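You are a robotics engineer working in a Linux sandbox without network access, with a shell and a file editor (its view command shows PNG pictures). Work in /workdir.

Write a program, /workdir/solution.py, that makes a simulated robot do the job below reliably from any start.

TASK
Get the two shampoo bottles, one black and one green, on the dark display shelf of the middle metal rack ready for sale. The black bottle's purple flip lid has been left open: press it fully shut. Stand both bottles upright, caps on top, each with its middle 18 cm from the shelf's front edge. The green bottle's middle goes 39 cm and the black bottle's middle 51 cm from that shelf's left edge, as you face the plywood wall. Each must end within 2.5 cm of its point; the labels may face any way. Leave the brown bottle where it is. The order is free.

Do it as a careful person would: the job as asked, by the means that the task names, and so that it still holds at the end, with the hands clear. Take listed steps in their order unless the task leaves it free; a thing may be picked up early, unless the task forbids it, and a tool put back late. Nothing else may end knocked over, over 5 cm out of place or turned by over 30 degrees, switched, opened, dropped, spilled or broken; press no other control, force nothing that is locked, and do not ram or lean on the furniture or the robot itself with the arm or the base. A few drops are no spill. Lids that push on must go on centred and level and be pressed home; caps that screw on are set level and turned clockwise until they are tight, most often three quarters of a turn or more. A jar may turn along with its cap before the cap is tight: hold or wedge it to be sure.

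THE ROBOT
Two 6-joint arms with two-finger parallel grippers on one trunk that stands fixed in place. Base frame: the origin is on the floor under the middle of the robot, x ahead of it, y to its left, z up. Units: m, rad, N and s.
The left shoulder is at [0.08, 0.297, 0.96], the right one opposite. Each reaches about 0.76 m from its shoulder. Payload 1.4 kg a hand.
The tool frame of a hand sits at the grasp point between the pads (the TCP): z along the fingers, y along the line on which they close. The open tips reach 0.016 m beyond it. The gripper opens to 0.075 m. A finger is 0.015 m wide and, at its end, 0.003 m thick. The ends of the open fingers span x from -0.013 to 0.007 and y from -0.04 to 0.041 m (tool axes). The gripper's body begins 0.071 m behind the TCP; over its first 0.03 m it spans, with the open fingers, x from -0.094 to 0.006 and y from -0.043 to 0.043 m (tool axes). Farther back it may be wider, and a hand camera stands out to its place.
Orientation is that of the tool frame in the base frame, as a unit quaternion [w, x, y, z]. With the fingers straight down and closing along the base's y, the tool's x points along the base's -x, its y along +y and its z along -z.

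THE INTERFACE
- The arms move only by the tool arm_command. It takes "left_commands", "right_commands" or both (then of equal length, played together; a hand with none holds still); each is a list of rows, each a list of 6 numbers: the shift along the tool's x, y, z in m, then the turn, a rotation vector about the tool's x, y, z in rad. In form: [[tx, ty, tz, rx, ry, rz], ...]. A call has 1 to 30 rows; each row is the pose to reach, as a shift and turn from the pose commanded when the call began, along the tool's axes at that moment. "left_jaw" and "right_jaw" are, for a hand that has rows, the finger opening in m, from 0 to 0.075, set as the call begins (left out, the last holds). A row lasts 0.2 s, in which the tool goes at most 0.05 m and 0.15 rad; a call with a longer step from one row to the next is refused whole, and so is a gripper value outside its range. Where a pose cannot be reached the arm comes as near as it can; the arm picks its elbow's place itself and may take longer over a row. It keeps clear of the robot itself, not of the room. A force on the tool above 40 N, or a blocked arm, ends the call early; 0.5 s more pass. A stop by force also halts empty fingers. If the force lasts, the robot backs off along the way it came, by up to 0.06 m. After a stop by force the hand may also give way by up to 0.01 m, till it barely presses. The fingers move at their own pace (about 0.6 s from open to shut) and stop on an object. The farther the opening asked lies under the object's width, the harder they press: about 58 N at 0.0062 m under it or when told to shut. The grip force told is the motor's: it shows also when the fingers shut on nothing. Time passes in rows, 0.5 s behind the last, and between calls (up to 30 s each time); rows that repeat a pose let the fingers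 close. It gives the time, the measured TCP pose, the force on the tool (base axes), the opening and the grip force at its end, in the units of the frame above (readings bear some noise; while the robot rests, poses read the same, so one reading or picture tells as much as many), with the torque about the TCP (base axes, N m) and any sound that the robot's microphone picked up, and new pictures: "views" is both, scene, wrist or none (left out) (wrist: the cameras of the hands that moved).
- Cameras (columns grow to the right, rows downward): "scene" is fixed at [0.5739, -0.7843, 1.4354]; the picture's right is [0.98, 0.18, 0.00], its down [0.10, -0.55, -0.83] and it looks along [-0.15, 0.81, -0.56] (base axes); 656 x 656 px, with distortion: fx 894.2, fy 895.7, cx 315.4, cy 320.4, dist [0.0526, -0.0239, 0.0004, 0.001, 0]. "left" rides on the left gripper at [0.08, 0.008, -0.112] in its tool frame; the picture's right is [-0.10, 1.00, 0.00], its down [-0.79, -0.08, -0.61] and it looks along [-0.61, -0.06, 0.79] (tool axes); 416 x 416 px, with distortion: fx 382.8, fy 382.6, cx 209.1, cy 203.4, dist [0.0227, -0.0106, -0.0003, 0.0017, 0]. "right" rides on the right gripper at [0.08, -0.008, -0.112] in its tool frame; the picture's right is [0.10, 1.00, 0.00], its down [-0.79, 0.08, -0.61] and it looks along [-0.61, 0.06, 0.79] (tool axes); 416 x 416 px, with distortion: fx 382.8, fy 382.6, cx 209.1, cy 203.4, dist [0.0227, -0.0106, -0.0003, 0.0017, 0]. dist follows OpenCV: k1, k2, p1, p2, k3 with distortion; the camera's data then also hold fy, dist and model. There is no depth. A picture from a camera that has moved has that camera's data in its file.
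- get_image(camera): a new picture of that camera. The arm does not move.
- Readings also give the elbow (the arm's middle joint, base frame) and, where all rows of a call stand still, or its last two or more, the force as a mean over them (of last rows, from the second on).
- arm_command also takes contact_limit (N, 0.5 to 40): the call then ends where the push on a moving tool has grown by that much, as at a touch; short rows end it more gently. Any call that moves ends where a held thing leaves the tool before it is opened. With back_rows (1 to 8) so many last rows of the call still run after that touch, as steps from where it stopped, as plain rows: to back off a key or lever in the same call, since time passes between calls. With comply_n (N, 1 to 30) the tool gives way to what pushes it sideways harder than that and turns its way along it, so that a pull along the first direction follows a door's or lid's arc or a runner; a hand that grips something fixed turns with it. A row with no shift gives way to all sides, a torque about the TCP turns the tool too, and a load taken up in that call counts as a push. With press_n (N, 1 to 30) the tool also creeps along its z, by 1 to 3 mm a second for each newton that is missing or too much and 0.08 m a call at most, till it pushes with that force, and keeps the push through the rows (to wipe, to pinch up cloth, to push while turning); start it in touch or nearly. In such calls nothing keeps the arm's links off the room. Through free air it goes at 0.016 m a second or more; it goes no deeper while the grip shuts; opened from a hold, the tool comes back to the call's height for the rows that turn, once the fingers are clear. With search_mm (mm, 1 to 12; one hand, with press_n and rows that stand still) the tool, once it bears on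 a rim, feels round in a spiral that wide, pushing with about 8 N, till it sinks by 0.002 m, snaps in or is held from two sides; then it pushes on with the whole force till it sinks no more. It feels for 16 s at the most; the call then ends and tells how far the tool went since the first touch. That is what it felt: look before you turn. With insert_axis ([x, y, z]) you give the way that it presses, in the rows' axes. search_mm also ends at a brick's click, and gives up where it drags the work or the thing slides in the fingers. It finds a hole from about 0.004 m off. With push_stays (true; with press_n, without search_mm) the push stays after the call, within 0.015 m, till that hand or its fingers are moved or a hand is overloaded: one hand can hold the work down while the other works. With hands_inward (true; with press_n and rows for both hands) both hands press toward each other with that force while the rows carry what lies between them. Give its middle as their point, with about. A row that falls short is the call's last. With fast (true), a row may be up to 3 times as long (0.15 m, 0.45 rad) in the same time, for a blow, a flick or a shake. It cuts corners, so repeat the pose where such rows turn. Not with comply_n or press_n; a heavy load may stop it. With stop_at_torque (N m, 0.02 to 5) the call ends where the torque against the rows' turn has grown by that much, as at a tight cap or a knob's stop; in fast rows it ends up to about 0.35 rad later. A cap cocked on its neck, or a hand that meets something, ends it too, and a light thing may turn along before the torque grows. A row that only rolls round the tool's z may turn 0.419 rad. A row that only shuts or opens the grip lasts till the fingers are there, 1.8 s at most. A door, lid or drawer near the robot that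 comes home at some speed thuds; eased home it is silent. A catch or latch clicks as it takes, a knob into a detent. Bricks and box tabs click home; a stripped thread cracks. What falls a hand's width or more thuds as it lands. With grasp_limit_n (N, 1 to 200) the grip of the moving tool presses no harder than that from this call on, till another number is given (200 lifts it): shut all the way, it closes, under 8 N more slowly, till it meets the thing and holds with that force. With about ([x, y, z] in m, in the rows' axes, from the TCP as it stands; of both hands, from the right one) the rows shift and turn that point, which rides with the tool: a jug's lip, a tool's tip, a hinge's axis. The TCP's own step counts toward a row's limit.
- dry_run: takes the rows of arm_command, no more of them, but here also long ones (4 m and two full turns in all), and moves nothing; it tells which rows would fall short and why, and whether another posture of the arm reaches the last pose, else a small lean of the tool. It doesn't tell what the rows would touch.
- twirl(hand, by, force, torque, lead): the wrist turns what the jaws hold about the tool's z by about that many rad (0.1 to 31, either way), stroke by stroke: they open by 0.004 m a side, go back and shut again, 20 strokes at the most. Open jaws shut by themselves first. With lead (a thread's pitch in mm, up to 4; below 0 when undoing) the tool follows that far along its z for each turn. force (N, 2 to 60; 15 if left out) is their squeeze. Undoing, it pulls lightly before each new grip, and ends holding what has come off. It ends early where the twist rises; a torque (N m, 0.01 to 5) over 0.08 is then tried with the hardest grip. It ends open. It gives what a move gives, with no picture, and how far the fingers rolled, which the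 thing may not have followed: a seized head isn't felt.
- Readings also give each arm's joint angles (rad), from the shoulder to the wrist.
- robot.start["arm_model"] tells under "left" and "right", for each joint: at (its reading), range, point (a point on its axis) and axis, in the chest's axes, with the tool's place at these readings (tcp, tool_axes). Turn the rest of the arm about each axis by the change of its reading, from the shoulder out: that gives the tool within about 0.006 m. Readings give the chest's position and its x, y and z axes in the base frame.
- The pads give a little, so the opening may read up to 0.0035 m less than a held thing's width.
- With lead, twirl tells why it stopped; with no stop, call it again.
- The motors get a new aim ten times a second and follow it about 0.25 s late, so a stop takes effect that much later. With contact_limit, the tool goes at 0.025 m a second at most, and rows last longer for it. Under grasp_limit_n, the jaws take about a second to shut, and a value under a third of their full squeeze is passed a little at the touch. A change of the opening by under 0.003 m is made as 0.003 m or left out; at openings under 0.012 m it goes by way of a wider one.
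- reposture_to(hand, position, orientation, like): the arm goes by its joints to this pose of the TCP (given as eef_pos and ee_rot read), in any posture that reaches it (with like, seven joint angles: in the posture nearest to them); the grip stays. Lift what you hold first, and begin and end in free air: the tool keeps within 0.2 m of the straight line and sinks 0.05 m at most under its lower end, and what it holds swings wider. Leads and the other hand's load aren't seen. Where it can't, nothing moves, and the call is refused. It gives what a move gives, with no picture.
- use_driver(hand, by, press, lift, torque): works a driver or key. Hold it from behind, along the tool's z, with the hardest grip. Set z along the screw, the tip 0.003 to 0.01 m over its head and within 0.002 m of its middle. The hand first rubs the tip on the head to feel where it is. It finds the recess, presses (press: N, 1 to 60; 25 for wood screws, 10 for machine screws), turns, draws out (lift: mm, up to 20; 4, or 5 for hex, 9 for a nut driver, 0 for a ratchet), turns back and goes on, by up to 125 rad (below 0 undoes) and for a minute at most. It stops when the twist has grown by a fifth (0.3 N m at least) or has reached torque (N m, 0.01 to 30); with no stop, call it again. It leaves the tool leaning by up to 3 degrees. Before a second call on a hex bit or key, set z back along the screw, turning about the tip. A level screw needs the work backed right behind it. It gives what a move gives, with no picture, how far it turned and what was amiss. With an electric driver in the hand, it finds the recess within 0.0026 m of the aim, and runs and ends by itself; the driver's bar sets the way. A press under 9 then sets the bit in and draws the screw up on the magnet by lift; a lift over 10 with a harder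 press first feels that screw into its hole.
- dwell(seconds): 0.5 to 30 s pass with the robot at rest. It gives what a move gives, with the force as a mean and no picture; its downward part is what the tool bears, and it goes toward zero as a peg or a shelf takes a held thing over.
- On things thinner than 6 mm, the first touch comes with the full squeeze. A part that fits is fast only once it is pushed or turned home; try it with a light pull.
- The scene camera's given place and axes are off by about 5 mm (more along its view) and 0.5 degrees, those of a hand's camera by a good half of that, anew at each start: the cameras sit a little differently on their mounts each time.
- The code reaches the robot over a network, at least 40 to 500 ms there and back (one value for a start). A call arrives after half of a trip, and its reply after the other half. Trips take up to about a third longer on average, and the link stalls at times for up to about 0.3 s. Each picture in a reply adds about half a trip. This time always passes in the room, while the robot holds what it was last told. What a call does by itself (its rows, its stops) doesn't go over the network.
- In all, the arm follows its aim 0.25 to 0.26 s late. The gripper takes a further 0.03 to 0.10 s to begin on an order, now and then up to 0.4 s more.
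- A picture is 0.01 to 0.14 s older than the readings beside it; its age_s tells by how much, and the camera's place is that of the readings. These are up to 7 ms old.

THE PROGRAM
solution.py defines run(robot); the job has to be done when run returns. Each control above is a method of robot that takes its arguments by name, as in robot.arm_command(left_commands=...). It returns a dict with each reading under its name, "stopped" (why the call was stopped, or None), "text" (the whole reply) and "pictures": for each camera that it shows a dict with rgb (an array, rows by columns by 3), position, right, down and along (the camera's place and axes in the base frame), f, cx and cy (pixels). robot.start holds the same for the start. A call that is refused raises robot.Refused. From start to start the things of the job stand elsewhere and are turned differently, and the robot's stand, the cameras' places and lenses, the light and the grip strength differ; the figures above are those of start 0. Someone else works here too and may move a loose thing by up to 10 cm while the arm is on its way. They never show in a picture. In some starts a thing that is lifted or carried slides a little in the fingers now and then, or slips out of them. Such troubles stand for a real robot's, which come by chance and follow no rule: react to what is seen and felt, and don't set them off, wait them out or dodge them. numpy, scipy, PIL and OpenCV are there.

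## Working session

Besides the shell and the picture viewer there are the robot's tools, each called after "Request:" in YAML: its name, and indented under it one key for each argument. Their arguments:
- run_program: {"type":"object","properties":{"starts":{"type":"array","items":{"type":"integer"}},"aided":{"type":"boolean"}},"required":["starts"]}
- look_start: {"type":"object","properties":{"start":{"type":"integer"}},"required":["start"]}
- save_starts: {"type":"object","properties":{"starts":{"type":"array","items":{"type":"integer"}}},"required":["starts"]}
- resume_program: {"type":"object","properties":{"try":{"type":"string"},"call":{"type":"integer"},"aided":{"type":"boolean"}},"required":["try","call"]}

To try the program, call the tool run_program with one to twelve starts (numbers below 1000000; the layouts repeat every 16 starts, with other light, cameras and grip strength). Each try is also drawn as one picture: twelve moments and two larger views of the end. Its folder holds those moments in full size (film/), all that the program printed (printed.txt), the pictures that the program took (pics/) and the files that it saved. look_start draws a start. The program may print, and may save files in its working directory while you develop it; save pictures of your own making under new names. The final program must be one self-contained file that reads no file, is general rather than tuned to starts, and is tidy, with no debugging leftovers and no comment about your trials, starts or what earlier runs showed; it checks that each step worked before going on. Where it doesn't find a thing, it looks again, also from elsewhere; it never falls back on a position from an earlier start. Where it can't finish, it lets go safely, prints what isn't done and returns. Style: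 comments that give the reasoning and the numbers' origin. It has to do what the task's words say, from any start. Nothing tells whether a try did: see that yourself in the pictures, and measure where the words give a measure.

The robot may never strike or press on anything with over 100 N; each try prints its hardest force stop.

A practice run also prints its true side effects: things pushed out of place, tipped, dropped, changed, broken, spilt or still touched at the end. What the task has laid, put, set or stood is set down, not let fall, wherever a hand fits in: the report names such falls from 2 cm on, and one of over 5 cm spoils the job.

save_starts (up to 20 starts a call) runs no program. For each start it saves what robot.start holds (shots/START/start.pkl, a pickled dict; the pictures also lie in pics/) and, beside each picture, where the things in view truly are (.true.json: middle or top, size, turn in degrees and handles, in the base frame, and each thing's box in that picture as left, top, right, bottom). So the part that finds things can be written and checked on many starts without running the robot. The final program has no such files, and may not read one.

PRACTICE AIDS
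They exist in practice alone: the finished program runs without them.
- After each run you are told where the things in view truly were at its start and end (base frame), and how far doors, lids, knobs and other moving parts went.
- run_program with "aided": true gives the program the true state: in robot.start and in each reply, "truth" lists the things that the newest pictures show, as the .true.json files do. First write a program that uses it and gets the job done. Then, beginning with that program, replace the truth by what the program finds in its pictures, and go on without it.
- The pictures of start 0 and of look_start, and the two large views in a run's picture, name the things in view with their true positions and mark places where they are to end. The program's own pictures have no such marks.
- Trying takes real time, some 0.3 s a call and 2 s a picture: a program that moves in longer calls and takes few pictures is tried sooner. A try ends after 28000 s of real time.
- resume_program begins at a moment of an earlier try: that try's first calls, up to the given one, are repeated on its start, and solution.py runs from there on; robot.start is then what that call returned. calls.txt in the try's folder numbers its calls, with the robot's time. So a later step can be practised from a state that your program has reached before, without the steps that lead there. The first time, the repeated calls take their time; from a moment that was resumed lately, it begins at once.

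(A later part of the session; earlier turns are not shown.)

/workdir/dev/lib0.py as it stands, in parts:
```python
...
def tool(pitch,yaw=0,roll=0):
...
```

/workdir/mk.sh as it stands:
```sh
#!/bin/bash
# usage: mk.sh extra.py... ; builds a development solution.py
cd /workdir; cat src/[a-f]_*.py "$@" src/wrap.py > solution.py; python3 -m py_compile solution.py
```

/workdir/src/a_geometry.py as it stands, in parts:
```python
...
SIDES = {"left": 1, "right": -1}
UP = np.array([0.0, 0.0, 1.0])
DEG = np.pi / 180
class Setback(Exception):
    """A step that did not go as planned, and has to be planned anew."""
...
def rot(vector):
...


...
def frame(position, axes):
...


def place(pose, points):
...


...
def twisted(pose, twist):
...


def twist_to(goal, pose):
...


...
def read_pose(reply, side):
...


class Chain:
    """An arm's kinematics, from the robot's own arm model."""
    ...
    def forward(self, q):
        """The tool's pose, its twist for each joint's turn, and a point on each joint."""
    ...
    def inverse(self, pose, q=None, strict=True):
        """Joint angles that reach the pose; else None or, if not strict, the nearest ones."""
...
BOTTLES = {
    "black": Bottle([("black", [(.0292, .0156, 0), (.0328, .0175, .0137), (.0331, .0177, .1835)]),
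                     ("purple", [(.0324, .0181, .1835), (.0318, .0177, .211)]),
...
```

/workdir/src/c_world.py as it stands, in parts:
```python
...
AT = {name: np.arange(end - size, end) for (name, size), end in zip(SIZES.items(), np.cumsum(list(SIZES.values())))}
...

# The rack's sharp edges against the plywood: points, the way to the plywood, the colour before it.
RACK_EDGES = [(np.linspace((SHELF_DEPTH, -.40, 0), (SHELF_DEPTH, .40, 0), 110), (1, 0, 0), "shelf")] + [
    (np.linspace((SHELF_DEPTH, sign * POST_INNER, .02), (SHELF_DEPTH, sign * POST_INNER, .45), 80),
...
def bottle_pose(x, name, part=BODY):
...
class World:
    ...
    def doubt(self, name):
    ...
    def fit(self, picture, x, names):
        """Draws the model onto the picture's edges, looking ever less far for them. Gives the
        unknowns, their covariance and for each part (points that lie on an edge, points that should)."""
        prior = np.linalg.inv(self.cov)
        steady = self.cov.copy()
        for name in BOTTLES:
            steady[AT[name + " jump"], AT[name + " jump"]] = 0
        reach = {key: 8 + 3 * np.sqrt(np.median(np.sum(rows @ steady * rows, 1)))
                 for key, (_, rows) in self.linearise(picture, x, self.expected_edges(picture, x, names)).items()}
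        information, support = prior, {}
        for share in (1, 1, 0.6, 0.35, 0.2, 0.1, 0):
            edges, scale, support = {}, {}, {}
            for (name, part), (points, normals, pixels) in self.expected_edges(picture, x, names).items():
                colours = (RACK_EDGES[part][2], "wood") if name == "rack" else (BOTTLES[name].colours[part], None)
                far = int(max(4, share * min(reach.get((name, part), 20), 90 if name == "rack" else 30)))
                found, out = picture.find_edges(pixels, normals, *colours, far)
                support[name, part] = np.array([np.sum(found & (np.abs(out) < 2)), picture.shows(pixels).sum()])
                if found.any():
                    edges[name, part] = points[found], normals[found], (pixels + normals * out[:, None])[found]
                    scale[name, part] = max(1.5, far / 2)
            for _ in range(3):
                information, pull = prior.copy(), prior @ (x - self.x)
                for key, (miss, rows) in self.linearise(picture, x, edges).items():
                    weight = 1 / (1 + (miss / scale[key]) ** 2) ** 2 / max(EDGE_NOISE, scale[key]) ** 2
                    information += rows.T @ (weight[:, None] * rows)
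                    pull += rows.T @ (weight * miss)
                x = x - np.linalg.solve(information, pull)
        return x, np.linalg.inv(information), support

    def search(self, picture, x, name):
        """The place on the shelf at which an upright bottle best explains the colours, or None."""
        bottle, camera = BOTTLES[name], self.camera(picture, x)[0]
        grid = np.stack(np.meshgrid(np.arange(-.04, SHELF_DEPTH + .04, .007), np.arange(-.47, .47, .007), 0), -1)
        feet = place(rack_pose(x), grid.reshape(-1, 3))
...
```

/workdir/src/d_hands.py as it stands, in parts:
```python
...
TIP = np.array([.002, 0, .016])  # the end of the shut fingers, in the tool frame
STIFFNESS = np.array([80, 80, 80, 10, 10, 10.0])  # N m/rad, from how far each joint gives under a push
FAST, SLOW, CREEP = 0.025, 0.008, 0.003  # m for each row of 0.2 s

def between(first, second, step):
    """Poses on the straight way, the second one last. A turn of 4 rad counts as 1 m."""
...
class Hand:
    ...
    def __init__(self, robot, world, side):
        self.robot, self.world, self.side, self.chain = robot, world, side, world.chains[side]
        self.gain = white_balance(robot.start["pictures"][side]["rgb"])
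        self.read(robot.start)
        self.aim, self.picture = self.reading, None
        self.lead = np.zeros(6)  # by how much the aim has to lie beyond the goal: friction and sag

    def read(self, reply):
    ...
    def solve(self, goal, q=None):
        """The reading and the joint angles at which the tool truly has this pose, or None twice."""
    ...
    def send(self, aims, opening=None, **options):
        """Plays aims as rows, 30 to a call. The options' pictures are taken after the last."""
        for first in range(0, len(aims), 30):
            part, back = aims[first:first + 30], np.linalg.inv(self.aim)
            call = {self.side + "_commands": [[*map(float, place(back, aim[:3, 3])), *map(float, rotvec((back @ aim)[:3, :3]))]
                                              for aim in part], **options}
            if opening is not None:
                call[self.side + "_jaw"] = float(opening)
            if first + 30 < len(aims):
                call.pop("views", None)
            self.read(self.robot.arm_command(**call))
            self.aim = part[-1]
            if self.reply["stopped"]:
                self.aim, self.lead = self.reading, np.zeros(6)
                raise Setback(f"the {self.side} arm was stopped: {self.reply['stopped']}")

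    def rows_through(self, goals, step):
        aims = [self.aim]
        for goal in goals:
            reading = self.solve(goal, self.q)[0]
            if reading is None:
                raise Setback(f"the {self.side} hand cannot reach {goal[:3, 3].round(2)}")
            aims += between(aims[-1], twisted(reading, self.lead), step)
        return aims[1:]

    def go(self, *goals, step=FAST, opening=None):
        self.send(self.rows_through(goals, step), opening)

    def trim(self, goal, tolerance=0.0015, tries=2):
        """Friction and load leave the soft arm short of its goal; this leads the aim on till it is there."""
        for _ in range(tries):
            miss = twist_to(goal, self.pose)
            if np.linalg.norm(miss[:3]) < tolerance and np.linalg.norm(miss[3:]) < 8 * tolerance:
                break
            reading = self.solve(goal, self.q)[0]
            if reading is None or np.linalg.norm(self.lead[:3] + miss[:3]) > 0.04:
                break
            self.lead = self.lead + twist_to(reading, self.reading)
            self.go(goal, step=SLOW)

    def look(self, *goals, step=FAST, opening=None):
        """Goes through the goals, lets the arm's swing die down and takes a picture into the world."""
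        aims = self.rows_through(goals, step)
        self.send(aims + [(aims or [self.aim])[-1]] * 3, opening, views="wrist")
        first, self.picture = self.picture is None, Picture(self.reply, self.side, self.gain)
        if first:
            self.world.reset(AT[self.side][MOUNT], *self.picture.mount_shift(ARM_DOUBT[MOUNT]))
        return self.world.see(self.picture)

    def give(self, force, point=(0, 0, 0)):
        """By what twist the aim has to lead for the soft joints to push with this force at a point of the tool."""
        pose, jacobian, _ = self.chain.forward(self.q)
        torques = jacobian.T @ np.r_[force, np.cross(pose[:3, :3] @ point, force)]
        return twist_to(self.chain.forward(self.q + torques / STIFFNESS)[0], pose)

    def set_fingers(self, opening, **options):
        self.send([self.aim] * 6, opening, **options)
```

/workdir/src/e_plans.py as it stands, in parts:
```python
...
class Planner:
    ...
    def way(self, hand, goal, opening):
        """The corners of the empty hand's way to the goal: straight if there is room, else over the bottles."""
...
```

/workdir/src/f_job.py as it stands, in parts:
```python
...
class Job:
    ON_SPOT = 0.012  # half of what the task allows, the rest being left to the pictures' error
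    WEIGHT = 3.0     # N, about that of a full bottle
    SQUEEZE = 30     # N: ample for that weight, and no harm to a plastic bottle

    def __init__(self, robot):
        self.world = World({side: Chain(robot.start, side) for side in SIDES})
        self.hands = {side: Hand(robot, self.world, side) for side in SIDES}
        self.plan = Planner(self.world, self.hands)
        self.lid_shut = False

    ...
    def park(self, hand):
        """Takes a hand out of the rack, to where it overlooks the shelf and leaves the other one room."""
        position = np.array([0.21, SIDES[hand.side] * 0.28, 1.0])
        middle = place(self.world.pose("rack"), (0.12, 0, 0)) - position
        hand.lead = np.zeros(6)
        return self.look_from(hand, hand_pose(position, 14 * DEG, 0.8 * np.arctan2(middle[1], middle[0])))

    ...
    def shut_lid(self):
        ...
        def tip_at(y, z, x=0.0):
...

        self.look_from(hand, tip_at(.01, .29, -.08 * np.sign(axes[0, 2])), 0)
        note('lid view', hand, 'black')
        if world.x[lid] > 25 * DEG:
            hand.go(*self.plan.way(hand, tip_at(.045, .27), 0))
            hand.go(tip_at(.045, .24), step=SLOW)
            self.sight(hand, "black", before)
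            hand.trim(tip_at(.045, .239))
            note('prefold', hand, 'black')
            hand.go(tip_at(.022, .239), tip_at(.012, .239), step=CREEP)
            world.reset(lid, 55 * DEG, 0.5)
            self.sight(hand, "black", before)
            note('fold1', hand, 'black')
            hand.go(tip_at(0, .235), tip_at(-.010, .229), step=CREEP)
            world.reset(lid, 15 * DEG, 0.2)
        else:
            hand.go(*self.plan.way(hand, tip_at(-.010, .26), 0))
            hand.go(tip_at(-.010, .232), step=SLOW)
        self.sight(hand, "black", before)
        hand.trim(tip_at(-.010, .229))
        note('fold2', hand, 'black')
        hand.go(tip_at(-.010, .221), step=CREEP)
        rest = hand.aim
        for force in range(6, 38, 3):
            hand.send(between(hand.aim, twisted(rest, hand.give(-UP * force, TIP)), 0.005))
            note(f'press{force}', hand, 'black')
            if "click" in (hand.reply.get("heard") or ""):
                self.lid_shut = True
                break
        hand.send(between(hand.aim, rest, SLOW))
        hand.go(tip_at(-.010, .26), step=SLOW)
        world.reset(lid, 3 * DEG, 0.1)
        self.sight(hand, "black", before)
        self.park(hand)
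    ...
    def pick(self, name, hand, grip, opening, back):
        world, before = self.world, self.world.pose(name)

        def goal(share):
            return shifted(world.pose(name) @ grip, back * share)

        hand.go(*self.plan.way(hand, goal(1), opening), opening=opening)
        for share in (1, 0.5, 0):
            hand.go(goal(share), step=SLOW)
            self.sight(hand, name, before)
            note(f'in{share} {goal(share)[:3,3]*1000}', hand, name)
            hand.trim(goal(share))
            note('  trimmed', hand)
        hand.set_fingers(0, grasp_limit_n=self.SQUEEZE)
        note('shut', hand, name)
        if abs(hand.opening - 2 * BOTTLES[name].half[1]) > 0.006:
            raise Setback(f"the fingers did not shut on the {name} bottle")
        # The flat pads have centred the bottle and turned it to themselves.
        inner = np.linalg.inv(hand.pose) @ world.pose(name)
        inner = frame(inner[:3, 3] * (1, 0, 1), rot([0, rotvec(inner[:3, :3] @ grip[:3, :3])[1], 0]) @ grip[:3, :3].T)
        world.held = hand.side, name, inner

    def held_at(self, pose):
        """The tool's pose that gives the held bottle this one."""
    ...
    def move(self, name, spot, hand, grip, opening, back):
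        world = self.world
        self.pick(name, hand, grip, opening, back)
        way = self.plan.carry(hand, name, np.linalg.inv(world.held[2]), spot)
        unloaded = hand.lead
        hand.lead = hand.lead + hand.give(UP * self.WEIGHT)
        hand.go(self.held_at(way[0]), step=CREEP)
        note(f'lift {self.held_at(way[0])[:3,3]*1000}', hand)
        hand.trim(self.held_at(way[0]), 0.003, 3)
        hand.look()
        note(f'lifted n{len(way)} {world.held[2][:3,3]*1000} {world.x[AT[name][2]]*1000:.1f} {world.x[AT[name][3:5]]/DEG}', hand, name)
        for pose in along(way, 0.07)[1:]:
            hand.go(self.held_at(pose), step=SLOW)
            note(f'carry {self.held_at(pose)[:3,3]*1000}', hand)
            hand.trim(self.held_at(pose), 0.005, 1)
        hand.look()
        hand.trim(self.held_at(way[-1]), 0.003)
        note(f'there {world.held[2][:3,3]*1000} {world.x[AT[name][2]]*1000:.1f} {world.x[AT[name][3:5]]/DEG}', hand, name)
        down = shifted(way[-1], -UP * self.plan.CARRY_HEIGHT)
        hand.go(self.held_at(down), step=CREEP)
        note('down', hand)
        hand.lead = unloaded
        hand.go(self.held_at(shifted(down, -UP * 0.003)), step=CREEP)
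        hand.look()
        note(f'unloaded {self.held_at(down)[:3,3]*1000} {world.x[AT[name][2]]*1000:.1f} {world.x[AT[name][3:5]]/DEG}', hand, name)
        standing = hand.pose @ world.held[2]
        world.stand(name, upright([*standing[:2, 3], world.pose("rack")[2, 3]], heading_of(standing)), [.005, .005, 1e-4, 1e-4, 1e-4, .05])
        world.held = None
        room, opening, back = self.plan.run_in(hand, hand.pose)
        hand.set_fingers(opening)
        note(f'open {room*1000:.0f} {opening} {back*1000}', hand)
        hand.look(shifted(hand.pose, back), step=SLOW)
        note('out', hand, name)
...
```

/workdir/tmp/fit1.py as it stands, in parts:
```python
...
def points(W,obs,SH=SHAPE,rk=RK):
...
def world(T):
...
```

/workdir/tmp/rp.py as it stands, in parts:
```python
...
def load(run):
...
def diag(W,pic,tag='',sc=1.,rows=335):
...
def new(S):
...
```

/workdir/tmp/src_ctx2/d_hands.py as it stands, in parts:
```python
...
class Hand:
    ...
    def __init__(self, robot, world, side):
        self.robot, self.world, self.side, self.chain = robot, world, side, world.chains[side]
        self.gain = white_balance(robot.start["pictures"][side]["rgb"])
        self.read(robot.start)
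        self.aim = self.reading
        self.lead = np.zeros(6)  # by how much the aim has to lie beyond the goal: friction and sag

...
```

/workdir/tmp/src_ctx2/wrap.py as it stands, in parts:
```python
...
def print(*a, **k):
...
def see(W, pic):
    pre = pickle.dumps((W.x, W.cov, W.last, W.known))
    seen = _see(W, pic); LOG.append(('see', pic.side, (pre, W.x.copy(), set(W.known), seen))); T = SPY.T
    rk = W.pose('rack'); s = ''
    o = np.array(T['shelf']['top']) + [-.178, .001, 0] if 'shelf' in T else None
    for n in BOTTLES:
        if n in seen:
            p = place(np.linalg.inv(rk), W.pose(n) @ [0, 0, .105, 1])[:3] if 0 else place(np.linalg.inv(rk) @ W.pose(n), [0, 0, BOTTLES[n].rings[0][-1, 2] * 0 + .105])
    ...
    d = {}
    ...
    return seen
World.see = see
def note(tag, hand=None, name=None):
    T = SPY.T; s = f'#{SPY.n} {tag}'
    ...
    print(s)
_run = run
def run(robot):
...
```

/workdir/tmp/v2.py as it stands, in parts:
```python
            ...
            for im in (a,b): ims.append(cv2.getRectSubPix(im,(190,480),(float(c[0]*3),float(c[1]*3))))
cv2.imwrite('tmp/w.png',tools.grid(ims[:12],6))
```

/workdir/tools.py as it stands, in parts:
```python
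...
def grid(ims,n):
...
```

```bash
cd /workdir && sed 's/  */ /g; s/\[ /[/g' runs/012_start13/dev.txt | cut -c1-210
```

```text
#3 see l gre[30 165]y2e[-4.1 -60.2] bro[200 281]y1e[-2.9 -58.2] lid80/80.0 | bro:88/88 gre:62/70 r0:51/58 J [0, 7, 1]
#4 see r bla[42 -87]y-0e[0.1 -68.1] lid81/80.0 | bla:88/95 r0:71/71 J [3, 0, 0]
#5 see l gre[26 163]y1e[-7.9 -61.5] bro[198 278]y1e[-4.6 -60.9] lid80/80.0 | bro:76/78 gre:92/99 r0:32/37 J [0, 0, 0]
#6 see r bla[39 -81]y1e[-3. -61.7] lid80/80.0 | bla:95/105 r0:41/42 J [0, 0, 0]
#7 see l gre[27 166]y1e[-7.4 -59.2] bro[199 280]y1e[-4.3 -58.7] lid80/80.0 | bro:26/29 bla:0/3 gre:94/98 r0:61/62 J [0, 0, 0]
#8 see r bla[40 -80]y0e[-2. -61.1] lid80/80.0 | bla:105/118 r0:48/59 J [0, 0, 0]
#9 see l gre[26 221]y1e[-7.7 -3.6] bro[199 336]y2e[-4.5 -3.1] lid80/80.0 | bro:81/82 gre:77/84 r0:39/39 r1:64/68 J [0, 0, 0]
#10 see r bla[39 -18]y0e[-2.6 1. ] lid80/80.0 | bla:88/100 r0:53/53 r2:62/67 J [0, 0, 0]
#11 see l bla[39 -22]y1e[-3. -3.1] gre[31 223]y0e[-2.9 -2.3] bro[201 337]y2e[-1.9 -2. ] lid80/80.0 | bro:35/37 bla:43/47 gre:90/91 r0:66/69 J [2, 0, 0]
#12 see r bla[39 -22]y1e[-2.6 -3.1] lid80/80.0 | bla:91/108 r0:48/48 J [0, 0, 0]
#13 see r bla[40 -22]y1e[-2.3 -2.6] lid80/80.0 | bla:82/96 r0:65/66 J [0, 0, 0]
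#13 lid view p[364.1 -114.5 905.8] lead[0. 0. 0.][0. 0. 0.] F[-4.1 -2.6 0.3] gap0.0 T[442. -119. 705.] tilt0 turnNone lid80.0
#16 see r bla[40 -22]y0e[-2.3 -2.9] lid79/80.0 | bla:121/124 r0:55/55 J [1, 0, 0]
#18 prefold p[442.6 -78.8 852.5] lead[0.4 -3.1 -5.3][-0.8 0.4 -0.2] F[-5.7 -3.9 -1.3] gap0.0 T[442. -119. 705.] tilt0 turnNone lid80.0
#20 see r bla[40 -22]y-0e[-2.3 -2.8] lid25/29.2 | bla:90/108 r0:54/54 J [0, 0, 0]
#20 fold1 p[442.6 -112.1 844. ] lead[0.4 -3.1 -5.3][-0.8 0.4 -0.2] F[5.4 2.7 -0.1] gap0.0 T[442. -119. 705.] tilt0 turnNone lid29.2
#22 see r bla[40 -22]y-0e[-2.2 -1.5] lid1/5.5 | bla:92/107 r0:53/53 J [2, 0, 0]
#24 fold2 p[442.5 -134.3 843.9] lead[2.4 -1.4 4.9][0.4 -0.7 0. ] F[-3.6 -1.5 -1.2] gap0.0 T[442. -119. 705.] tilt0 turnNone lid5.7
#26 press6 p[442.7 -134.6 838.4] lead[2.4 -1.4 4.9][0.4 -0.7 0. ] F[-0.8 0.7 2.1] gap0.0 T[442. -119. 705.] tilt0 turnNone lid5.8
#27 press9 p[438.9 -135.5 833.3] lead[2.4 -1.4 4.9][0.4 -0.7 0. ] F[0.8 -0.1 5.5] gap0.0 T[442. -119. 705.] tilt0 turnNone lid5.1
#28 press12 p[439. -136.4 832.7] lead[2.4 -1.4 4.9][0.4 -0.7 0. ] F[2.6 0.7 8.5] gap0.0 T[442. -119. 705.] tilt0 turnNone lid4.4
#29 press15 p[438.8 -136.2 831.7] lead[2.4 -1.4 4.9][0.4 -0.7 0. ] F[-0.2 -0.5 12.1] gap0.0 T[442. -119. 705.] tilt0 turnNone lid4.0
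#30 press18 p[438.7 -136.5 829.5] lead[2.4 -1.4 4.9][0.4 -0.7 0. ] F[-1.2 -0.7 10.2] gap0.0 T[442. -119. 705.] tilt0 turnNone lid0.7
 #31 t=69.0 STOP=None heard=click
#31 press21 p[438.8 -136.9 828.9] lead[2.4 -1.4 4.9][0.4 -0.7 0. ] F[-0.2 -1.2 14.4] gap0.0 T[442. -119. 705.] tilt0 turnNone lid-0.0
#34 see r bla[40 -21]y-0e[-2.4 -2.4] lid-1/0.0 | bla:73/85 r0:61/61 J [3, 0, 0]
#35 see r bla[40 -22]y-0e[-1.8 -3.1] gre[32 223]y0e[-2.3 -1.8] lid-1/0.0 | bla:79/88 gre:26/28 r0:56/56 J [0, 0, 0]
PLAN black ('right', np.float64(168.0), 50, 0.075, array([-68.9, 0.2, 57.9])) 1.2
#38 see r bla[40 -22]y-0e[-1.8 -3. ] lid-2/0.0 | bla:88/119 r0:62/62 J [0, 0, 0]
#38 in1 [376.6 -121.4 825.4] p[377. -122.5 829.8] lead[0. 0. 0.][0. 0. 0.] F[0.2 -0.8 2.7] gap74.9 T[442. -119. 705.] tilt0 turnNone lid0.0
#40 trimmed p[377.4 -121.5 824.4] lead[-0.7 -0.6 -3.1][-0.2 -0.3 -0.4] F[-0.5 -0.1 -2. ] gap74.9
#42 see r bla[40 -22]y-0e[-2. -2.9] lid-3/0.0 | bla:135/163 r0:53/55 J [0, 0, 0]
#42 in0.5 [410.9 -121.7 796.6] p[408.5 -121.6 794. ] lead[-0.7 -0.6 -3.1][-0.2 -0.3 -0.4] F[-2.2 -0.9 2.1] gap74.9 T[442. -119. 705.] tilt0 turnNone lid0.0
#44 trimmed p[410.6 -121.4 794.3] lead[1.2 -1.1 1.2][-0.1 -0. 0.4] F[-1.7 -1.8 -1.4] gap74.9
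#46 see r bla[32 -23]y-0e[-10. -4.] lid-2/0.0 | bla:123/181 r0:48/48 J [19, 0, 0]
#46 in0 [437.8 -123.2 767.8] p[442.7 -122.3 769.6] lead[1.2 -1.1 1.2][-0.1 -0. 0.4] F[-2.7 -0.4 2. ] gap74.9 T[442. -119. 705.] tilt0 turnNone lid0.0
#48 trimmed p[434.5 -124.7 765.4] lead[-0.4 -0.6 1.7][0.4 -0.5 -0. ] F[-1. -0.9 0.1] gap74.9
#49 shut p[434.4 -124.1 765.3] lead[-0.4 -0.6 1.7][0.4 -0.5 -0. ] F[-1. -0.9 0.1] gap36.7 T[441. -123. 705.] tilt1 turnNone lid0.0
#50 lift [434.4 -123.2 777.3] p[430.5 -125.3 771.3] lead[12.5 5.7 16.3][2.1 -3.8 -0.4] F[1.9 0.8 -6.1] gap36.7
#53 see r bla[32 -25]y0e[-8.1 -0.5] lid-2/0.0 | bla:64/87 r0:49/49 J [0, 0, 0]
#53 lifted n2 [120.5 -2.3 110.4] 12.9 [-0.5 -0.7] p[433.2 -122.7 777.6] lead[19.2 8.7 24.1][1.9 -5. -0.5] F[-0.3 -1.6 -5.1] gap36.7 T[440. -124. 716.] tilt1 turnNone lid0.0
#54 carry [483.1 -134.4 775.2] p[484.3 -130.4 781.5] lead[19.2 8.7 24.1][1.9 -5. -0.5] F[-4.1 -1.6 -0.6] gap36.7
#56 carry [532.2 -146.8 775.2] p[531.5 -145.7 775. ] lead[18. 4.7 17.8][1.4 -3.9 -0.2] F[-7.2 -1.9 -0.5] gap36.7
#57 carry [581.3 -159.2 775.2] p[580.9 -156.7 772.3] lead[18. 4.7 17.8][1.4 -3.9 -0.2] F[-5.5 -2. -1.9] gap36.7
#58 see r bla[173 -57]y-1e[-10.6 -4.3] lid-2/0.0 | bla:77/86 r0:23/23 J [0, 0, 0]
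#59 there [122.9 -2.4 107.4] 6.3 [0.3 0.8] p[587.6 -159.5 774.6] lead[22.9 2.2 21.9][1.1 -4.6 0.2] F[-5. -1. -1.] gap36.7 T[592. -156. 713.] tilt2 turnNone lid0.0
#60 down p[589.7 -159.9 767.5] lead[22.9 2.2 21.9][1.1 -4.6 0.2] F[-5.6 0. -1.5] gap36.7
#62 see r bla[185 -58]y-0e[-11.2 -3. ] lid-2/0.0 | bla:75/85 r0:15/15 J [0, 0, 0]
#62 unloaded [584.5 -159.3 762.9] 1.8 [0.4 -1.2] p[588.9 -157.7 766.3] lead[-0.4 -0.6 1.7][0.4 -0.5 -0. ] F[2.7 0.4 0.2] gap36.7 T[596. -155. 705.] tilt0 turnNone lid0.0
#63 open 11 0.075 [-68.9 0.1 57.9] p[587.4 -158.3 765. ] lead[-0.4 -0.6 1.7][0.4 -0.5 -0. ] F[2.4 0.4 -0.2] gap74.7
#64 see r bla[193 -57]y1e[-3.4 -1.9] lid-2/-0.0 | bla:88/126 J [0, 0, 0]
#64 out p[516.2 -158.8 821.1] lead[-0.4 -0.6 1.7][0.4 -0.5 -0. ] F[3.1 0.5 -2.6] gap74.7 T[596. -155. 705.] tilt0 turnNone lid-0.0
#65 see r bla[194 -57]y-0e[-2. -2.3] lid-2/-0.0 | bla:67/76 r0:55/55 J [0, 0, 0]
PLAN green ('left', np.float64(168.0), 50, 0.075, array([-68.9, -0.6, 57.9])) 1.1
#68 see l gre[32 224]y1e[-1.9 -1.2] bro[202 338]y2e[-1.3 -1.3] lid-2/-0.0 | bro:68/77 gre:101/119 r0:40/40 J [0, 0, 1]
#68 in1 [365.2 123.2 827.2] p[367.4 122.9 831. ] lead[0. 0. 0.][0. 0. 0.] F[0.1 -0.3 2.7] gap75.0 T[434. 125. 703.] tilt0 turnNone lid-0.0
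#69 trimmed p[364.4 122.4 827. ] lead[-2.2 0.3 -3.7][0.2 0.2 0.6] F[-2.3 4.1 1.8] gap75.0
#71 see l gre[32 224]y1e[-2.1 -1.4] bro[202 338]y2e[-1.2 -1.3] lid-2/-0.0 | bro:75/77 gre:152/162 r0:28/37 J [0, 1, 0]
#71 in0.5 [399.3 123.4 798.4] p[394.9 123.8 794.2] lead[-2.2 0.3 -3.7][0.2 0.2 0.6] F[-2.4 0.6 1.5] gap75.0 T[434. 125. 703.] tilt0 turnNone lid-0.0
#73 trimmed p[399.2 124.6 796.6] lead[2.4 -1.7 2.3][-0.6 -0.4 0. ] F[-1. 0.8 -2.8] gap75.0
#75 see l gre[32 223]y1e[-2.1 -1.7] bro[202 338]y1e[-1.1 -1.3] lid-2/-0.0 | bro:77/78 gre:158/183 r0:31/32 J [0, 0, 1]
#75 in0 [434.1 123.8 769.5] p[432.8 122.4 770.2] lead[2.4 -1.7 2.3][-0.6 -0.4 0. ] F[-2.8 1.2 2.8] gap75.0 T[434. 125. 703.] tilt0 turnNone lid-0.0
#77 trimmed p[435.7 122. 771.2] lead[2.3 -0.8 0.3][0.1 -0. -0. ] F[-3.8 3. 2.3] gap75.0
#78 shut p[436. 123.6 771.1] lead[2.3 -0.8 0.3][0.1 -0. -0. ] F[0.3 0. 2.7] gap35.0 T[434. 125. 703.] tilt1 turnNone lid-0.0
#79 lift [436. 123.8 783.1] p[433.1 125. 774.3] lead[14.7 -6.5 14.7][-1.5 -3.4 0.5] F[1.3 -1.7 -8. ] gap35.0
#81 see l gre[28 222]y1e[-5.6 -1.6] bro[201 338]y1e[-1.9 -1. ] lid-2/0.0 | bro:109/111 gre:80/86 r0:31/31 r1:10/11 J [0, 0, 1]
#81 lifted n2 [132.3 -1.3 103.5] 14.1 [-0. 1.1] p[436.3 123.6 783.9] lead[17.7 -7.8 23.5][-2.4 -4.6 0.7] F[1.5 -1.4 -5.8] gap35.0 T[434. 124. 714.] tilt1 turnNone lid0.0
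#82 carry [474.3 83.2 781.4] p[479. 84.4 789.2] lead[17.7 -7.8 23.5][-2.4 -4.6 0.7] F[-3.6 2.7 -1.9] gap35.0
#84 carry [511.2 42.2 781.4] p[511.2 41.6 780.1] lead[13. -8.9 15.8][-1.6 -3.7 0.7] F[-4.9 3.7 -1.4] gap35.0
#85 carry [548.2 1.1 781.4] p[548.2 1.2 779.6] lead[13. -8.9 15.8][-1.6 -3.7 0.7] F[-8.8 7.1 -0.7] gap35.0
#86 carry [585.2 -39.9 781.4] p[587.9 -38.4 776.8] lead[13. -8.9 15.8][-1.6 -3.7 0.7] F[-7.5 7.9 -0.7] gap35.0
#88 see l gre[181 58]y1e[-6.5 -4. ] lid-2/-0.0 | gre:83/86 r0:6/6 J [0, 0, 0]
#90 there [131.8 -2.2 103.9] 5.8 [0. 0.4] p[580.2 -39.3 776.4] lead[10.5 -7.8 31.5][-2.2 -4.3 0.7] F[6.7 -5.8 -6.7] gap35.0 T[582. -35. 703.] tilt1 turnNone lid-0.0
#91 down p[581.1 -39.5 775.7] lead[10.5 -7.8 31.5][-2.2 -4.3 0.7] F[2.8 -2.2 -2.4] gap35.0
#93 see l gre[178 61]y1e[-5.7 -2.1] lid-2/-0.0 | gre:80/86 r0:9/9 J [0, 0, 0]
#93 unloaded [583.1 -39.7 768.5] 5.5 [0.4 0.7] p[583.2 -39. 774.4] lead[2.3 -0.8 0.3][0.1 -0. -0. ] F[-5.3 3. 3.6] gap35.0 T[584. -37. 703.] tilt1 turnNone lid-0.0
#94 open 11 0.075 [-68.9 -0.6 57.9] p[582.7 -39.6 775.1] lead[2.3 -0.8 0.3][0.1 -0. -0. ] F[-0.5 0.1 -0.4] gap75.0
#95 see l bla[194 -60]y-0e[-1.7 -4.9] gre[183 59]y-0e[-1.9 -2.9] lid-3/-0.0 | bla:53/69 gre:115/124 J [2, 1, 0]
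#95 out p[515.6 -36.5 824.9] lead[2.3 -0.8 0.3][0.1 -0. -0. ] F[3.8 -3.1 -1.1] gap75.0 T[585. -38. 703.] tilt0 turnNone lid-0.0
#96 see l bla[195 -60]y-1e[-1.1 -4.8] gre[184 59]y-1e[-1. -3.1] bro[201 338]y1e[-1.8 -0.9] lid-3/-0.0 | bro:35/36 bla:54/56 gre:73/75 r0:34/35 r2:3/3 J [0, 0, 0]
Done 0.014909812548288312 0.00413103824671586 True
calls 96 pictures 32 real 175
```

View /workdir/runs/012_start13/film.png

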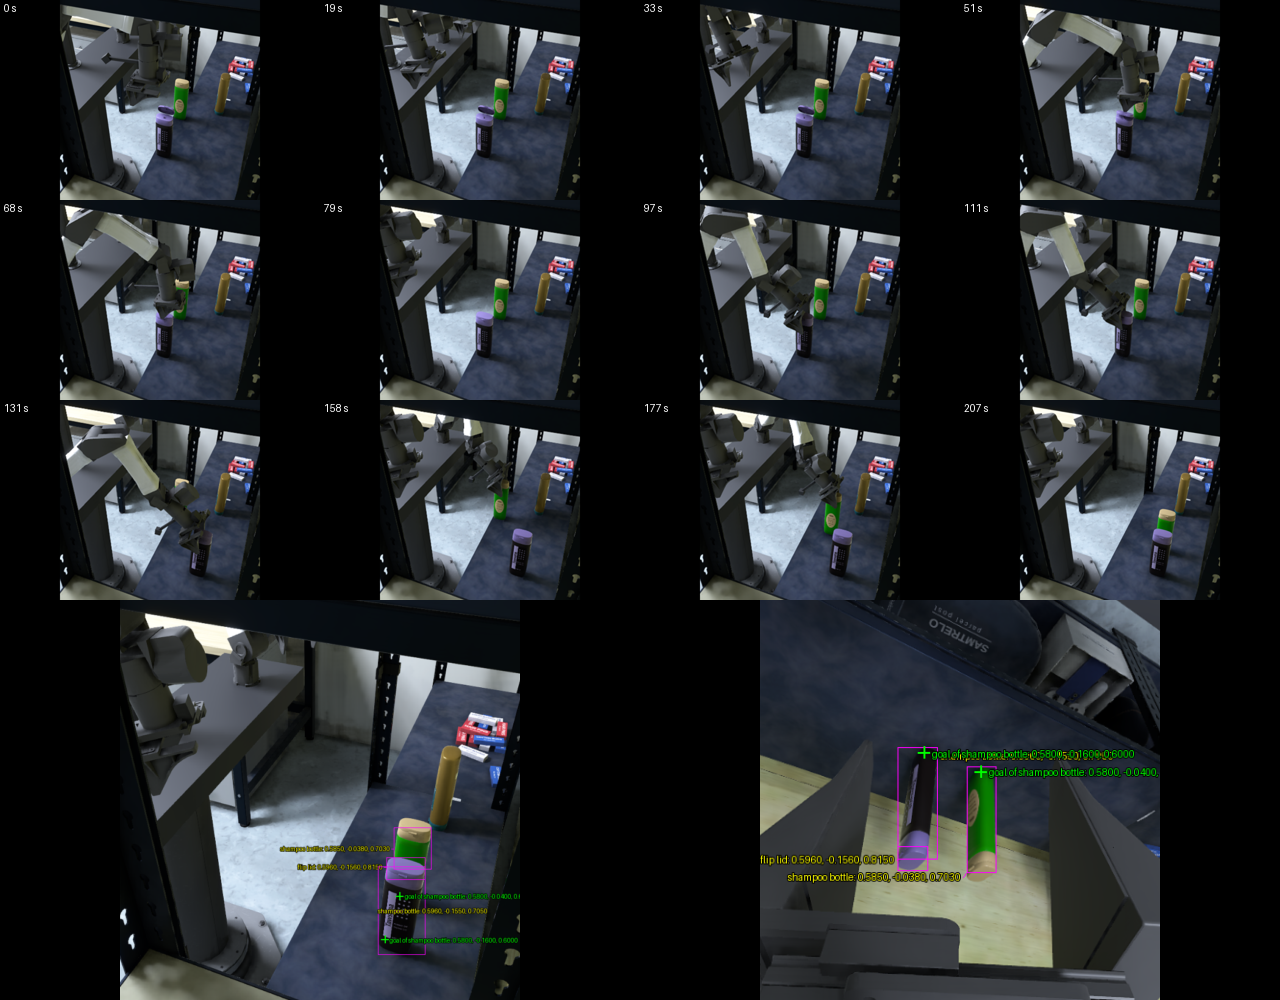

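```bash
cd /workdir && cat > tmp/fr.py <<'E'
import sys; sys.path.insert(0,'/workdir/tmp')
from rp import *
import matplotlib; matplotlib.use('Agg')
E
python3 -c "import matplotlib" ; cat > tmp/fr.py <<'E'
import sys; sys.path.insert(0,'/workdir/tmp')
from rp import *
def series(run):
    L=pickle.load(open(f'/workdir/runs/{run}/log.pkl','rb')); S=L[0][2]; out={s:[] for s in SIDES}; C={s:Chain(S,s) for s in SIDES}
    aim={s:read_pose(S,s) for s in SIDES}; q={s:np.array(S[s+'_joint angles'])[Chain.JOINTS] for s in SIDES}; n=0
    for l in L[1:]:
        if l[0]!='arm_command': continue
        n+=1
        for s in SIDES:
            rows=l[1].get(s+'_commands')
            if not rows: continue
            P=[aim[s]@frame(r[:3],rot(r[3:])) for r in rows]; qs=[C[s].inverse(aim[s],q[s],False)]
            for p in P: qs.append(C[s].inverse(p,qs[-1],False))
            aim[s]=P[-1]; rd=read_pose(l[2],s); qr=C[s].inverse(rd,np.array(l[2][s+'_joint angles'])[Chain.JOINTS],False)
            out[s].append(dict(n=n,cmd=np.array(qs),q0=q[s],q=qr,qj=np.array(l[2][s+'_joint angles'])[Chain.JOINTS],held=l[2][s+'_finger_gap'],r=l[2])); q[s]=qr
    return out,C
if __name__=='__main__':
    o,C=series(sys.argv[1])
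    for s in ['right']:
        for d in o[s][:62]:
            print(d['n'],f"{d['held']*1000:.0f}",'moved',np.round((d['q']-d['q0'])*1000).astype(int),'lag',np.round((d['cmd'][-1]-d['q'])*1000).astype(int))
    print(np.abs(np.array([d['q']-d['qj'] for d in o['right']])).max(0)*1000)
E
python3 tmp/fr.py 012_start13
```

```text
2 75 moved [ 138 -484  402   80   -2  136] lag [ -1 -11   5   8   4  -1]
4 75 moved [ 340 -527  473 -463  420  229] lag [ 5 -8  8 -7 11  1]
6 75 moved [-222  300 -225  227 -333  -73] lag [ -5  11 -13   8  -3  -8]
8 75 moved [  -3   42  -28    3 -106 -474] lag [  2   9 -11   6  -3  -3]
10 75 moved [ 271 -180  128   15  496 1097] lag [ 4  2  4  4 11  6]
12 75 moved [ -628   -40   -79   133  -557 -1368] lag [-13   3  -9   8  -9 -14]
13 0 moved [ 386  834 -391 -386  152  769] lag [ 7  6  0 -9 11  7]
14 0 moved [ -10  346 -457   98    1  -11] lag [-3  9  2 -5  6 -3]
15 0 moved [ -1  24  65 -91   1   1] lag [ -2   9  17 -19   5  -5]
16 0 moved [ 0  0  1 -1  0  0] lag [ -3   9  16 -18   5  -5]
17 0 moved [-11   1  40 -42   1  -3] lag [-3 13 -2  1  9  0]
18 0 moved [  2   8 -13  19   8   0] lag [-1 11 -8  3  5  1]
19 0 moved [-66 -36  93 -45  -6 -63] lag [ -2 -15   3  -1  -1  -2]
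20 0 moved [0 0 0 1 2 2] lag [ -2 -15   3  -2  -3  -4]
21 0 moved [-39 -20  57 -41 -10 -40] lag [-10 -18  24 -20   0  -7]
22 0 moved [0 0 0 0 0 0] lag [-10 -18  25 -20   0  -7]
23 0 moved [-19 -38  55 -43 -11 -13] lag [ -6 -13   1  -3  -4  -6]
24 0 moved [  2   0 -12  12  -4   0] lag [  0  -8 -12   5  -1  -2]
25 0 moved [  1   1   4 -21   3   1] lag [-1  2  1 -1 -4 -3]
26 0 moved [-1  6  8  1  0 -1] lag [ 0 26 11  5  3 -3]
27 0 moved [3 8 7 1 4 1] lag [-3 30 13  3  2 -5]
28 0 moved [-3  1  0  0 -1  0] lag [-1 41 23  2  6 -4]
29 0 moved [ 2  0  4 -5  3  0] lag [-3 53 29  7  6 -4]
30 0 moved [ 0  7 -3  1  2  0] lag [-3 60 42  7  6 -5]
31 0 moved [-1  1  1 -2  0 -1] lag [-2 71 52  7  9 -4]
32 0 moved [ -2 -11  -9   4  -6   1] lag [  0 -12  -9   0  -5  -2]
33 0 moved [ -1 -44 -84 125  -1   0] lag [  1 -12 -15   9  -3  -1]
34 0 moved [ 0  1 -1  1  0 -2] lag [  0 -12 -13   8  -3   0]
35 75 moved [ -268 -1101   631   421  -139  -664] lag [ 2  5  1  2 -9 -4]
36 75 moved [  559   705   396 -1610   558   764] lag [  4  13   7 -13   9   1]
37 75 moved [-1  0 -2  5 -2  1] lag [  4  13   9 -18  11   0]
38 75 moved [ 0  0  1 -1  0  0] lag [  4  13   8 -17  11   0]
39 75 moved [  9  28  -2 -22   7   1] lag [  5  12   7 -18  13   6]
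40 75 moved [ -1  -1   6 -10  10   3] lag [ 4  5  5 -5  6  5]
41 75 moved [ -63  189  -76 -129  -35  -46] lag [ -5   7  -4 -10  -8  -8]
42 75 moved [0 0 0 0 0 0] lag [ -5   7  -4 -10  -8  -8]
43 75 moved [-13   0  -1 -13 -26 -12] lag [ -6  -4   0   0  -8 -11]
44 75 moved [ 0  0  0  3 -4 -8] lag [ -5 -12  -2  11  -1  -4]
45 75 moved [ -57  157 -111  -61  -35  -41] lag [ -8  10  -7 -10  -8  -9]
46 75 moved [0 0 0 1 0 0] lag [ -7  10  -7 -10  -8  -9]
47 75 moved [  6   0  42 -46   2   2] lag [ -2  -7  12 -15  -2   0]
48 75 moved [-1  0  2 -2 -1  8] lag [-1 -8 -5  2  1 -3]
49 37 moved [ 0  0  0  0 -4  1] lag [-1 -8 -4  2  6 -5]
50 37 moved [  3 -35   3  50   3   4] lag [  1 -31  -9 -49  15  -3]
51 37 moved [  1 -11   1   0   1  -1] lag [  2 -29 -20 -44  21  -6]
52 37 moved [  3   1 -10   9   6  -4] lag [  0 -29 -21 -47  20  -5]
53 37 moved [-1 -1  0 -1 -2  0] lag [  1 -28 -22 -46  23  -5]
54 37 moved [ -94   79 -172   61  -66  -52] lag [ -7 -11 -24 -40   3  -9]
55 37 moved [-10   9  -7  19 -12  -7] lag [ -7  -8 -19 -50   1 -11]
56 37 moved [ -80   99 -190   78  -59  -55] lag [ -6  -8 -22 -49  -1  -9]
57 37 moved [ -65  118 -227  103  -48  -40] lag [ -7 -14 -17 -51  -3 -11]
58 37 moved [ 0  0  1 -3  1  0] lag [ -7 -14 -18 -48  -3 -10]
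59 37 moved [-11   7 -29  13 -13 -24] lag [ -5 -12 -21 -58   3  -4]
60 37 moved [ -3  24 -12 -11  -5  -1] lag [ -2  -5  -7 -79   7  -3]
61 37 moved [  7   1  32 -59  10   6] lag [-2 -1 13 -1  0  5]
62 37 moved [0 0 0 0 0 0] lag [-2 -1 13 -2 -1  5]
63 75 moved [-1  0  5  0 -2  5] lag [-1  0  8 -1  1  0]
64 75 moved [  49 -325  318   10   27   34] lag [  4 -15   9   4  10   5]
65 75 moved [ -231 -1027    50  1598  -314  -536] lag [ -7   2 -16  10  -8  -8]
[1.5 2.9 4.6 5.1 3.5 2.7]Traceback (most recent call last):
  File "<string>", line 1, in <module>
    import matplotlib
ModuleNotFoundError: No module named 'matplotlib'
```

```bash
cd /workdir && cat >> tmp/rp.py <<'E'
def replay(run):
    """yields (world after, picture) as the run had them"""
    S,pics,T=load(run)
    for p in pics:
        W=new(S); W.x,W.cov,W.last,W.known=pickle.loads(p.saved[0])[:4]; W.found=set(W.known)|p.saved[2]; W.rack_points=[0,0,0] if p.n>8 else [0]
        extra=pickle.loads(p.saved[0])[4:]
        if extra: W.held=extra[0]
        p.W0=W; W1=new(S); W1.x=p.saved[1]; W1.known=p.saved[2]; W1.rack_points=W.rack_points; p.W=W1
    return S,pics,T
E
cat > tmp/v3.py <<'E'
import sys; sys.path.insert(0,'/workdir/tmp')
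from rp import *
S,pics,T=replay(sys.argv[1]); ns=[int(a) for a in sys.argv[3:]]; sc=float(sys.argv[2])
ims=[diag(p.W,p,f'{p.side} {p.n}',sc) for p in pics if p.n in ns]
cv2.imwrite('tmp/w.png',tools.grid(ims,int(3.2/sc)))
E
sed -i 's/pickle.dumps((W.x, W.cov, W.last, W.known))/pickle.dumps((W.x, W.cov, W.last, W.known, W.held))/' src/wrap.py
python3 tmp/v3.py 012_start13 1.5 42 46 53 81
```

```text
(no output)
```

View /workdir/tmp/w.png

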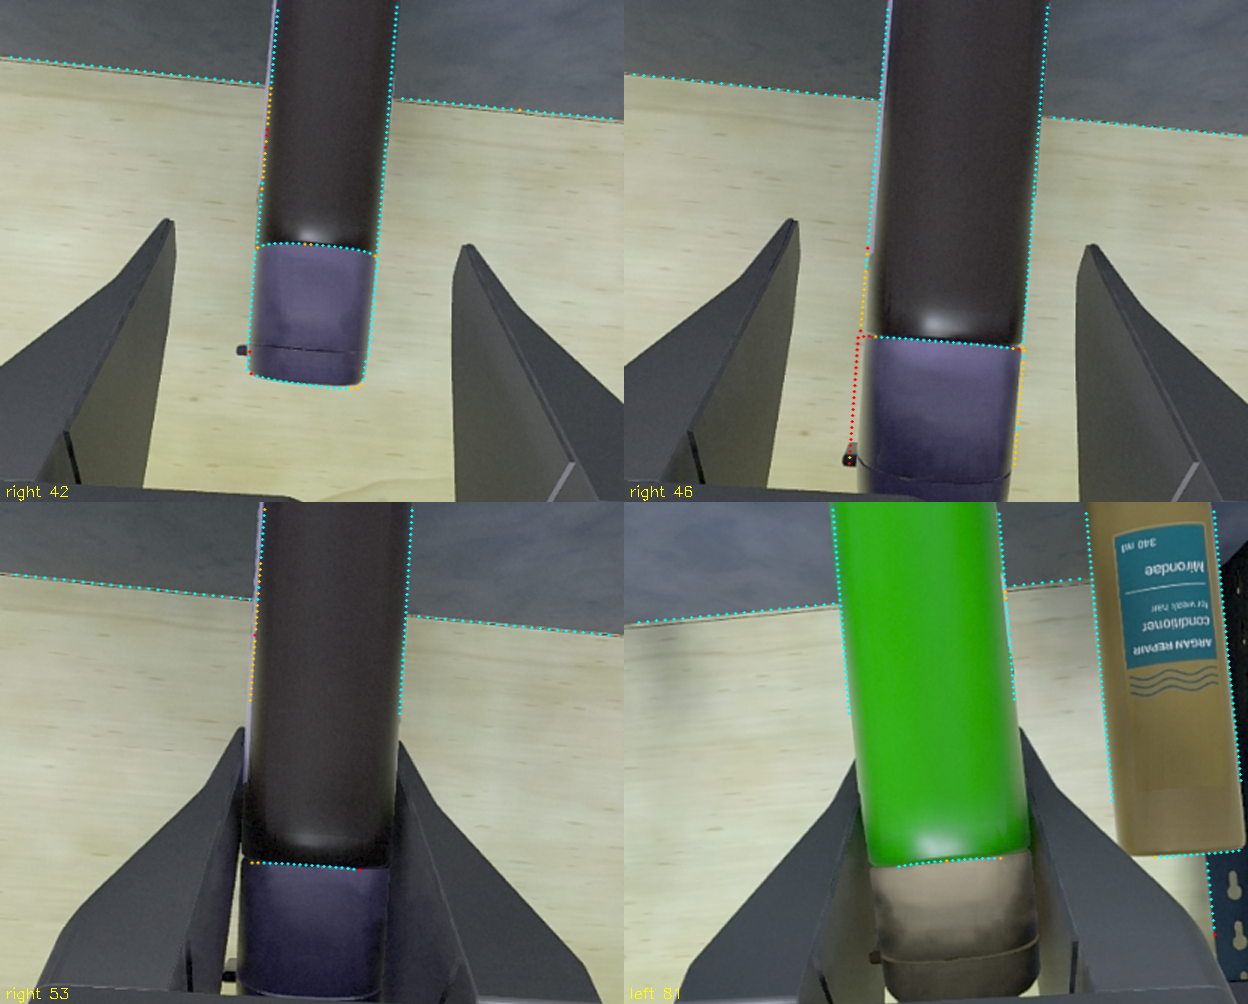

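```bash
cd /workdir && python3 - <<'E'
p='src/c_world.py'; s=open(p).read()
s=s.replace('''                    pull += rows.T @ (weight * miss)
''','''                    pull += rows.T @ (weight * miss)
                    if key[0] != "rack":
                        # What the whole outline shares is put down to its girth, as far as that is in doubt.
                        girth = GIRTH_DOUBT * np.linalg.norm(rows[0, AT[key[0]][:3]])
                        shared, total = weight @ rows, weight.sum() + girth ** -2
                        information -= np.outer(shared, shared) / total
                        pull -= shared * (weight @ miss) / total
''')
s=s.replace('''
# The rack's sharp edges''','''GIRTH_DOUBT = 0.0007  # labels stand off a bottle by up to a millimetre, and gloss eats into its outline

# The rack's sharp edges''')
s=s.replace('''                far = int(max(4, share''','''                # From near by, a millimetre is several pixels.
                near = 2 if name == "rack" else max(2, 0.6 / np.linalg.norm(place(bottle_pose(x, name), points.mean(0)) - picture.data["position"]))
                far = int(max(2 + near, share''').replace('np.abs(out) < 2))','np.abs(out) < near))').replace('''scale[name, part] = max(1.5, far / 2)''','''scale[name, part] = far / 2''')
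open(p,'w').write(s)
p='src/a_geometry.py'; s=open(p).read()
s=s.replace('(.0328, .0175, .0137), (.0331, .0177, .1835)','(.0330, .0180, .0137), (.0331, .0181, .1835)')
open(p,'w').write(s)

p='src/d_hands.py'; s=open(p).read()
s=s.replace('''FAST, SLOW, CREEP''','''FRICTION = np.array([6, 10, 10, 10, 7, 7]) * 1e-3  # rad by which each joint trails its aim
FAST, SLOW, CREEP''')
s=s.replace('''        self.lead = np.zeros(6)  # by how much the aim has to lie beyond the goal: friction and sag
''','''        self.load = 0.0  # the weight that the arm is to bear
''')
s=s.replace('self.aim, self.lead = self.reading, np.zeros(6)','self.aim = self.reading')
a=s.index('    def rows_through'); b=s.index('    def look(')
s=s[:a]+'''    def rows_through(self, goals, step):
        """Aims that take the tool through true poses. Each joint's aim leads by what its friction
        costs in the way it is turning, and by what the load bends it."""
        aims, reading, q, turning = [self.aim], self.reading, self.chain.inverse(self.reading, self.q, strict=False), 0
        for goal in goals:
            start, reading = reading, self.solve(goal, q)[0]
            if reading is None:
                raise Setback(f"the {self.side} hand cannot reach {goal[:3, 3].round(2)}")
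            for pose in between(start, reading, step):
                last, q = q, self.chain.inverse(pose, q, strict=False)
                turning = np.clip(turning + (q - last) / 0.004, -1, 1)
                lead = self.chain.forward(q)[1] @ (FRICTION * turning) + self.give(q, UP * self.load)
                aims += between(aims[-1], twisted(pose, lead), min(0.035, 2 * step))
        return aims[1:]

    def give(self, q, force, point=(0, 0, 0)):
        """By what twist the aim has to lead for the soft joints to push with this force at a point of the tool."""
        pose, jacobian, _ = self.chain.forward(q)
        torques = jacobian.T @ np.r_[force, np.cross(pose[:3, :3] @ point, force)]
        return twist_to(self.chain.forward(q + torques / STIFFNESS)[0], pose)

    def go(self, *goals, step=FAST, opening=None):
        self.send(self.rows_through(goals, step), opening)

    def trim(self, goal, tolerance=0.002, tries=2):
        """Makes up for what the last move fell short. A sag that is left tells the load's weight."""
        for _ in range(tries):
            miss = twist_to(goal, self.pose)
            if np.linalg.norm(miss[:3]) < tolerance and np.linalg.norm(miss[3:]) < 8 * tolerance:
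                break
            if self.load:
                self.load = np.clip(self.load + 0.6 * miss[2] / self.give(self.q, UP)[2], 1, 7)
            self.go(goal, step=SLOW)

'''+s[b:]
a=s.index('    def give(self, force'); b=s.index('    def set_fingers')
s=s[:a]+s[b:]
open(p,'w').write(s)

p='src/f_job.py'; s=open(p).read()
s=s.replace("        hand.lead = np.zeros(6)\n","").replace('hand.give(-UP * force, TIP)','hand.give(hand.q, -UP * force, TIP)')
s=s.replace('''        unloaded = hand.lead
        hand.lead = hand.lead + hand.give(UP * self.WEIGHT)
''','''        hand.load = self.WEIGHT
''').replace('hand.lead = unloaded','hand.load = 0').replace('WEIGHT = 3.0 ','WEIGHT = 3.6 ')
s=s.replace("note(f'in{share} {goal(share)[:3,3]*1000}', hand, name)","note(f'in{share}', hand, name, goal(share))").replace("note('  trimmed', hand)","note('  trimmed', hand, None, goal(share))")
s=s.replace("note(f'lift {self.held_at(way[0])[:3,3]*1000}', hand)","note('lift', hand, None, self.held_at(way[0]))").replace("note(f'carry {self.held_at(pose)[:3,3]*1000}', hand)","note('carry', hand, None, self.held_at(pose))")
s=s.replace("note(f'unloaded {self.held_at(down)[:3,3]*1000} {world.x[AT[name][2]]*1000:.1f} {world.x[AT[name][3:5]]/DEG}', hand, name)","note(f'unloaded {world.x[AT[name][2]]*1000:.1f} {world.x[AT[name][3:5]]/DEG}', hand, name, self.held_at(down))")
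s=s.replace("note('down', hand)","note('down', hand, None, self.held_at(down))")
s=s.replace("note('prefold', hand, 'black')","note('prefold', hand, 'black', tip_at(.045, .239))").replace("note('fold1', hand, 'black')","note('fold1', hand, 'black', tip_at(.012, .239))").replace("note('fold2', hand, 'black')","note('fold2', hand, 'black', tip_at(-.01, .229))")
s=s.replace("note(f'press{force}', hand, 'black')","if force % 2: note(f'press{force}', hand, 'black', tip_at(-.01, .2196))")
open(p,'w').write(s)
p='src/wrap.py'; s=open(p).read()
a=s.index('def note('); b=s.index('_run = run')
s=s[:a]+'''def note(tag, hand=None, name=None, goal=None):
    T = SPY.T; s = f'#{SPY.n} {tag}'
    if goal is not None: w = twist_to(hand.pose, goal); s += f" d{w[:3] * 1000}{w[3:] / DEG}"
    if hand is not None and hand.load: s += f" W{hand.load:.1f} gap{hand.opening * 1000:.1f}"
    if name in T: s += f" T{(np.array(T[name]['centre']) * 1000).round().astype(int)} tilt{T[name].get('tilt')}" + (f" lid{T.get('blacklid', {}).get('now')}" if name == 'black' else '')
    print(s)
'''+s[b:]
open(p,'w').write(s)
E
./mk.sh; cat > show.sh <<'E'
#!/bin/bash
sed 's/  */ /g; s/\[ /[/g; s/ \]/]/g' /workdir/runs/$1/dev.txt | cut -c1-${2:-190}
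E
chmod +x show.sh
```

```text
(no output)
```

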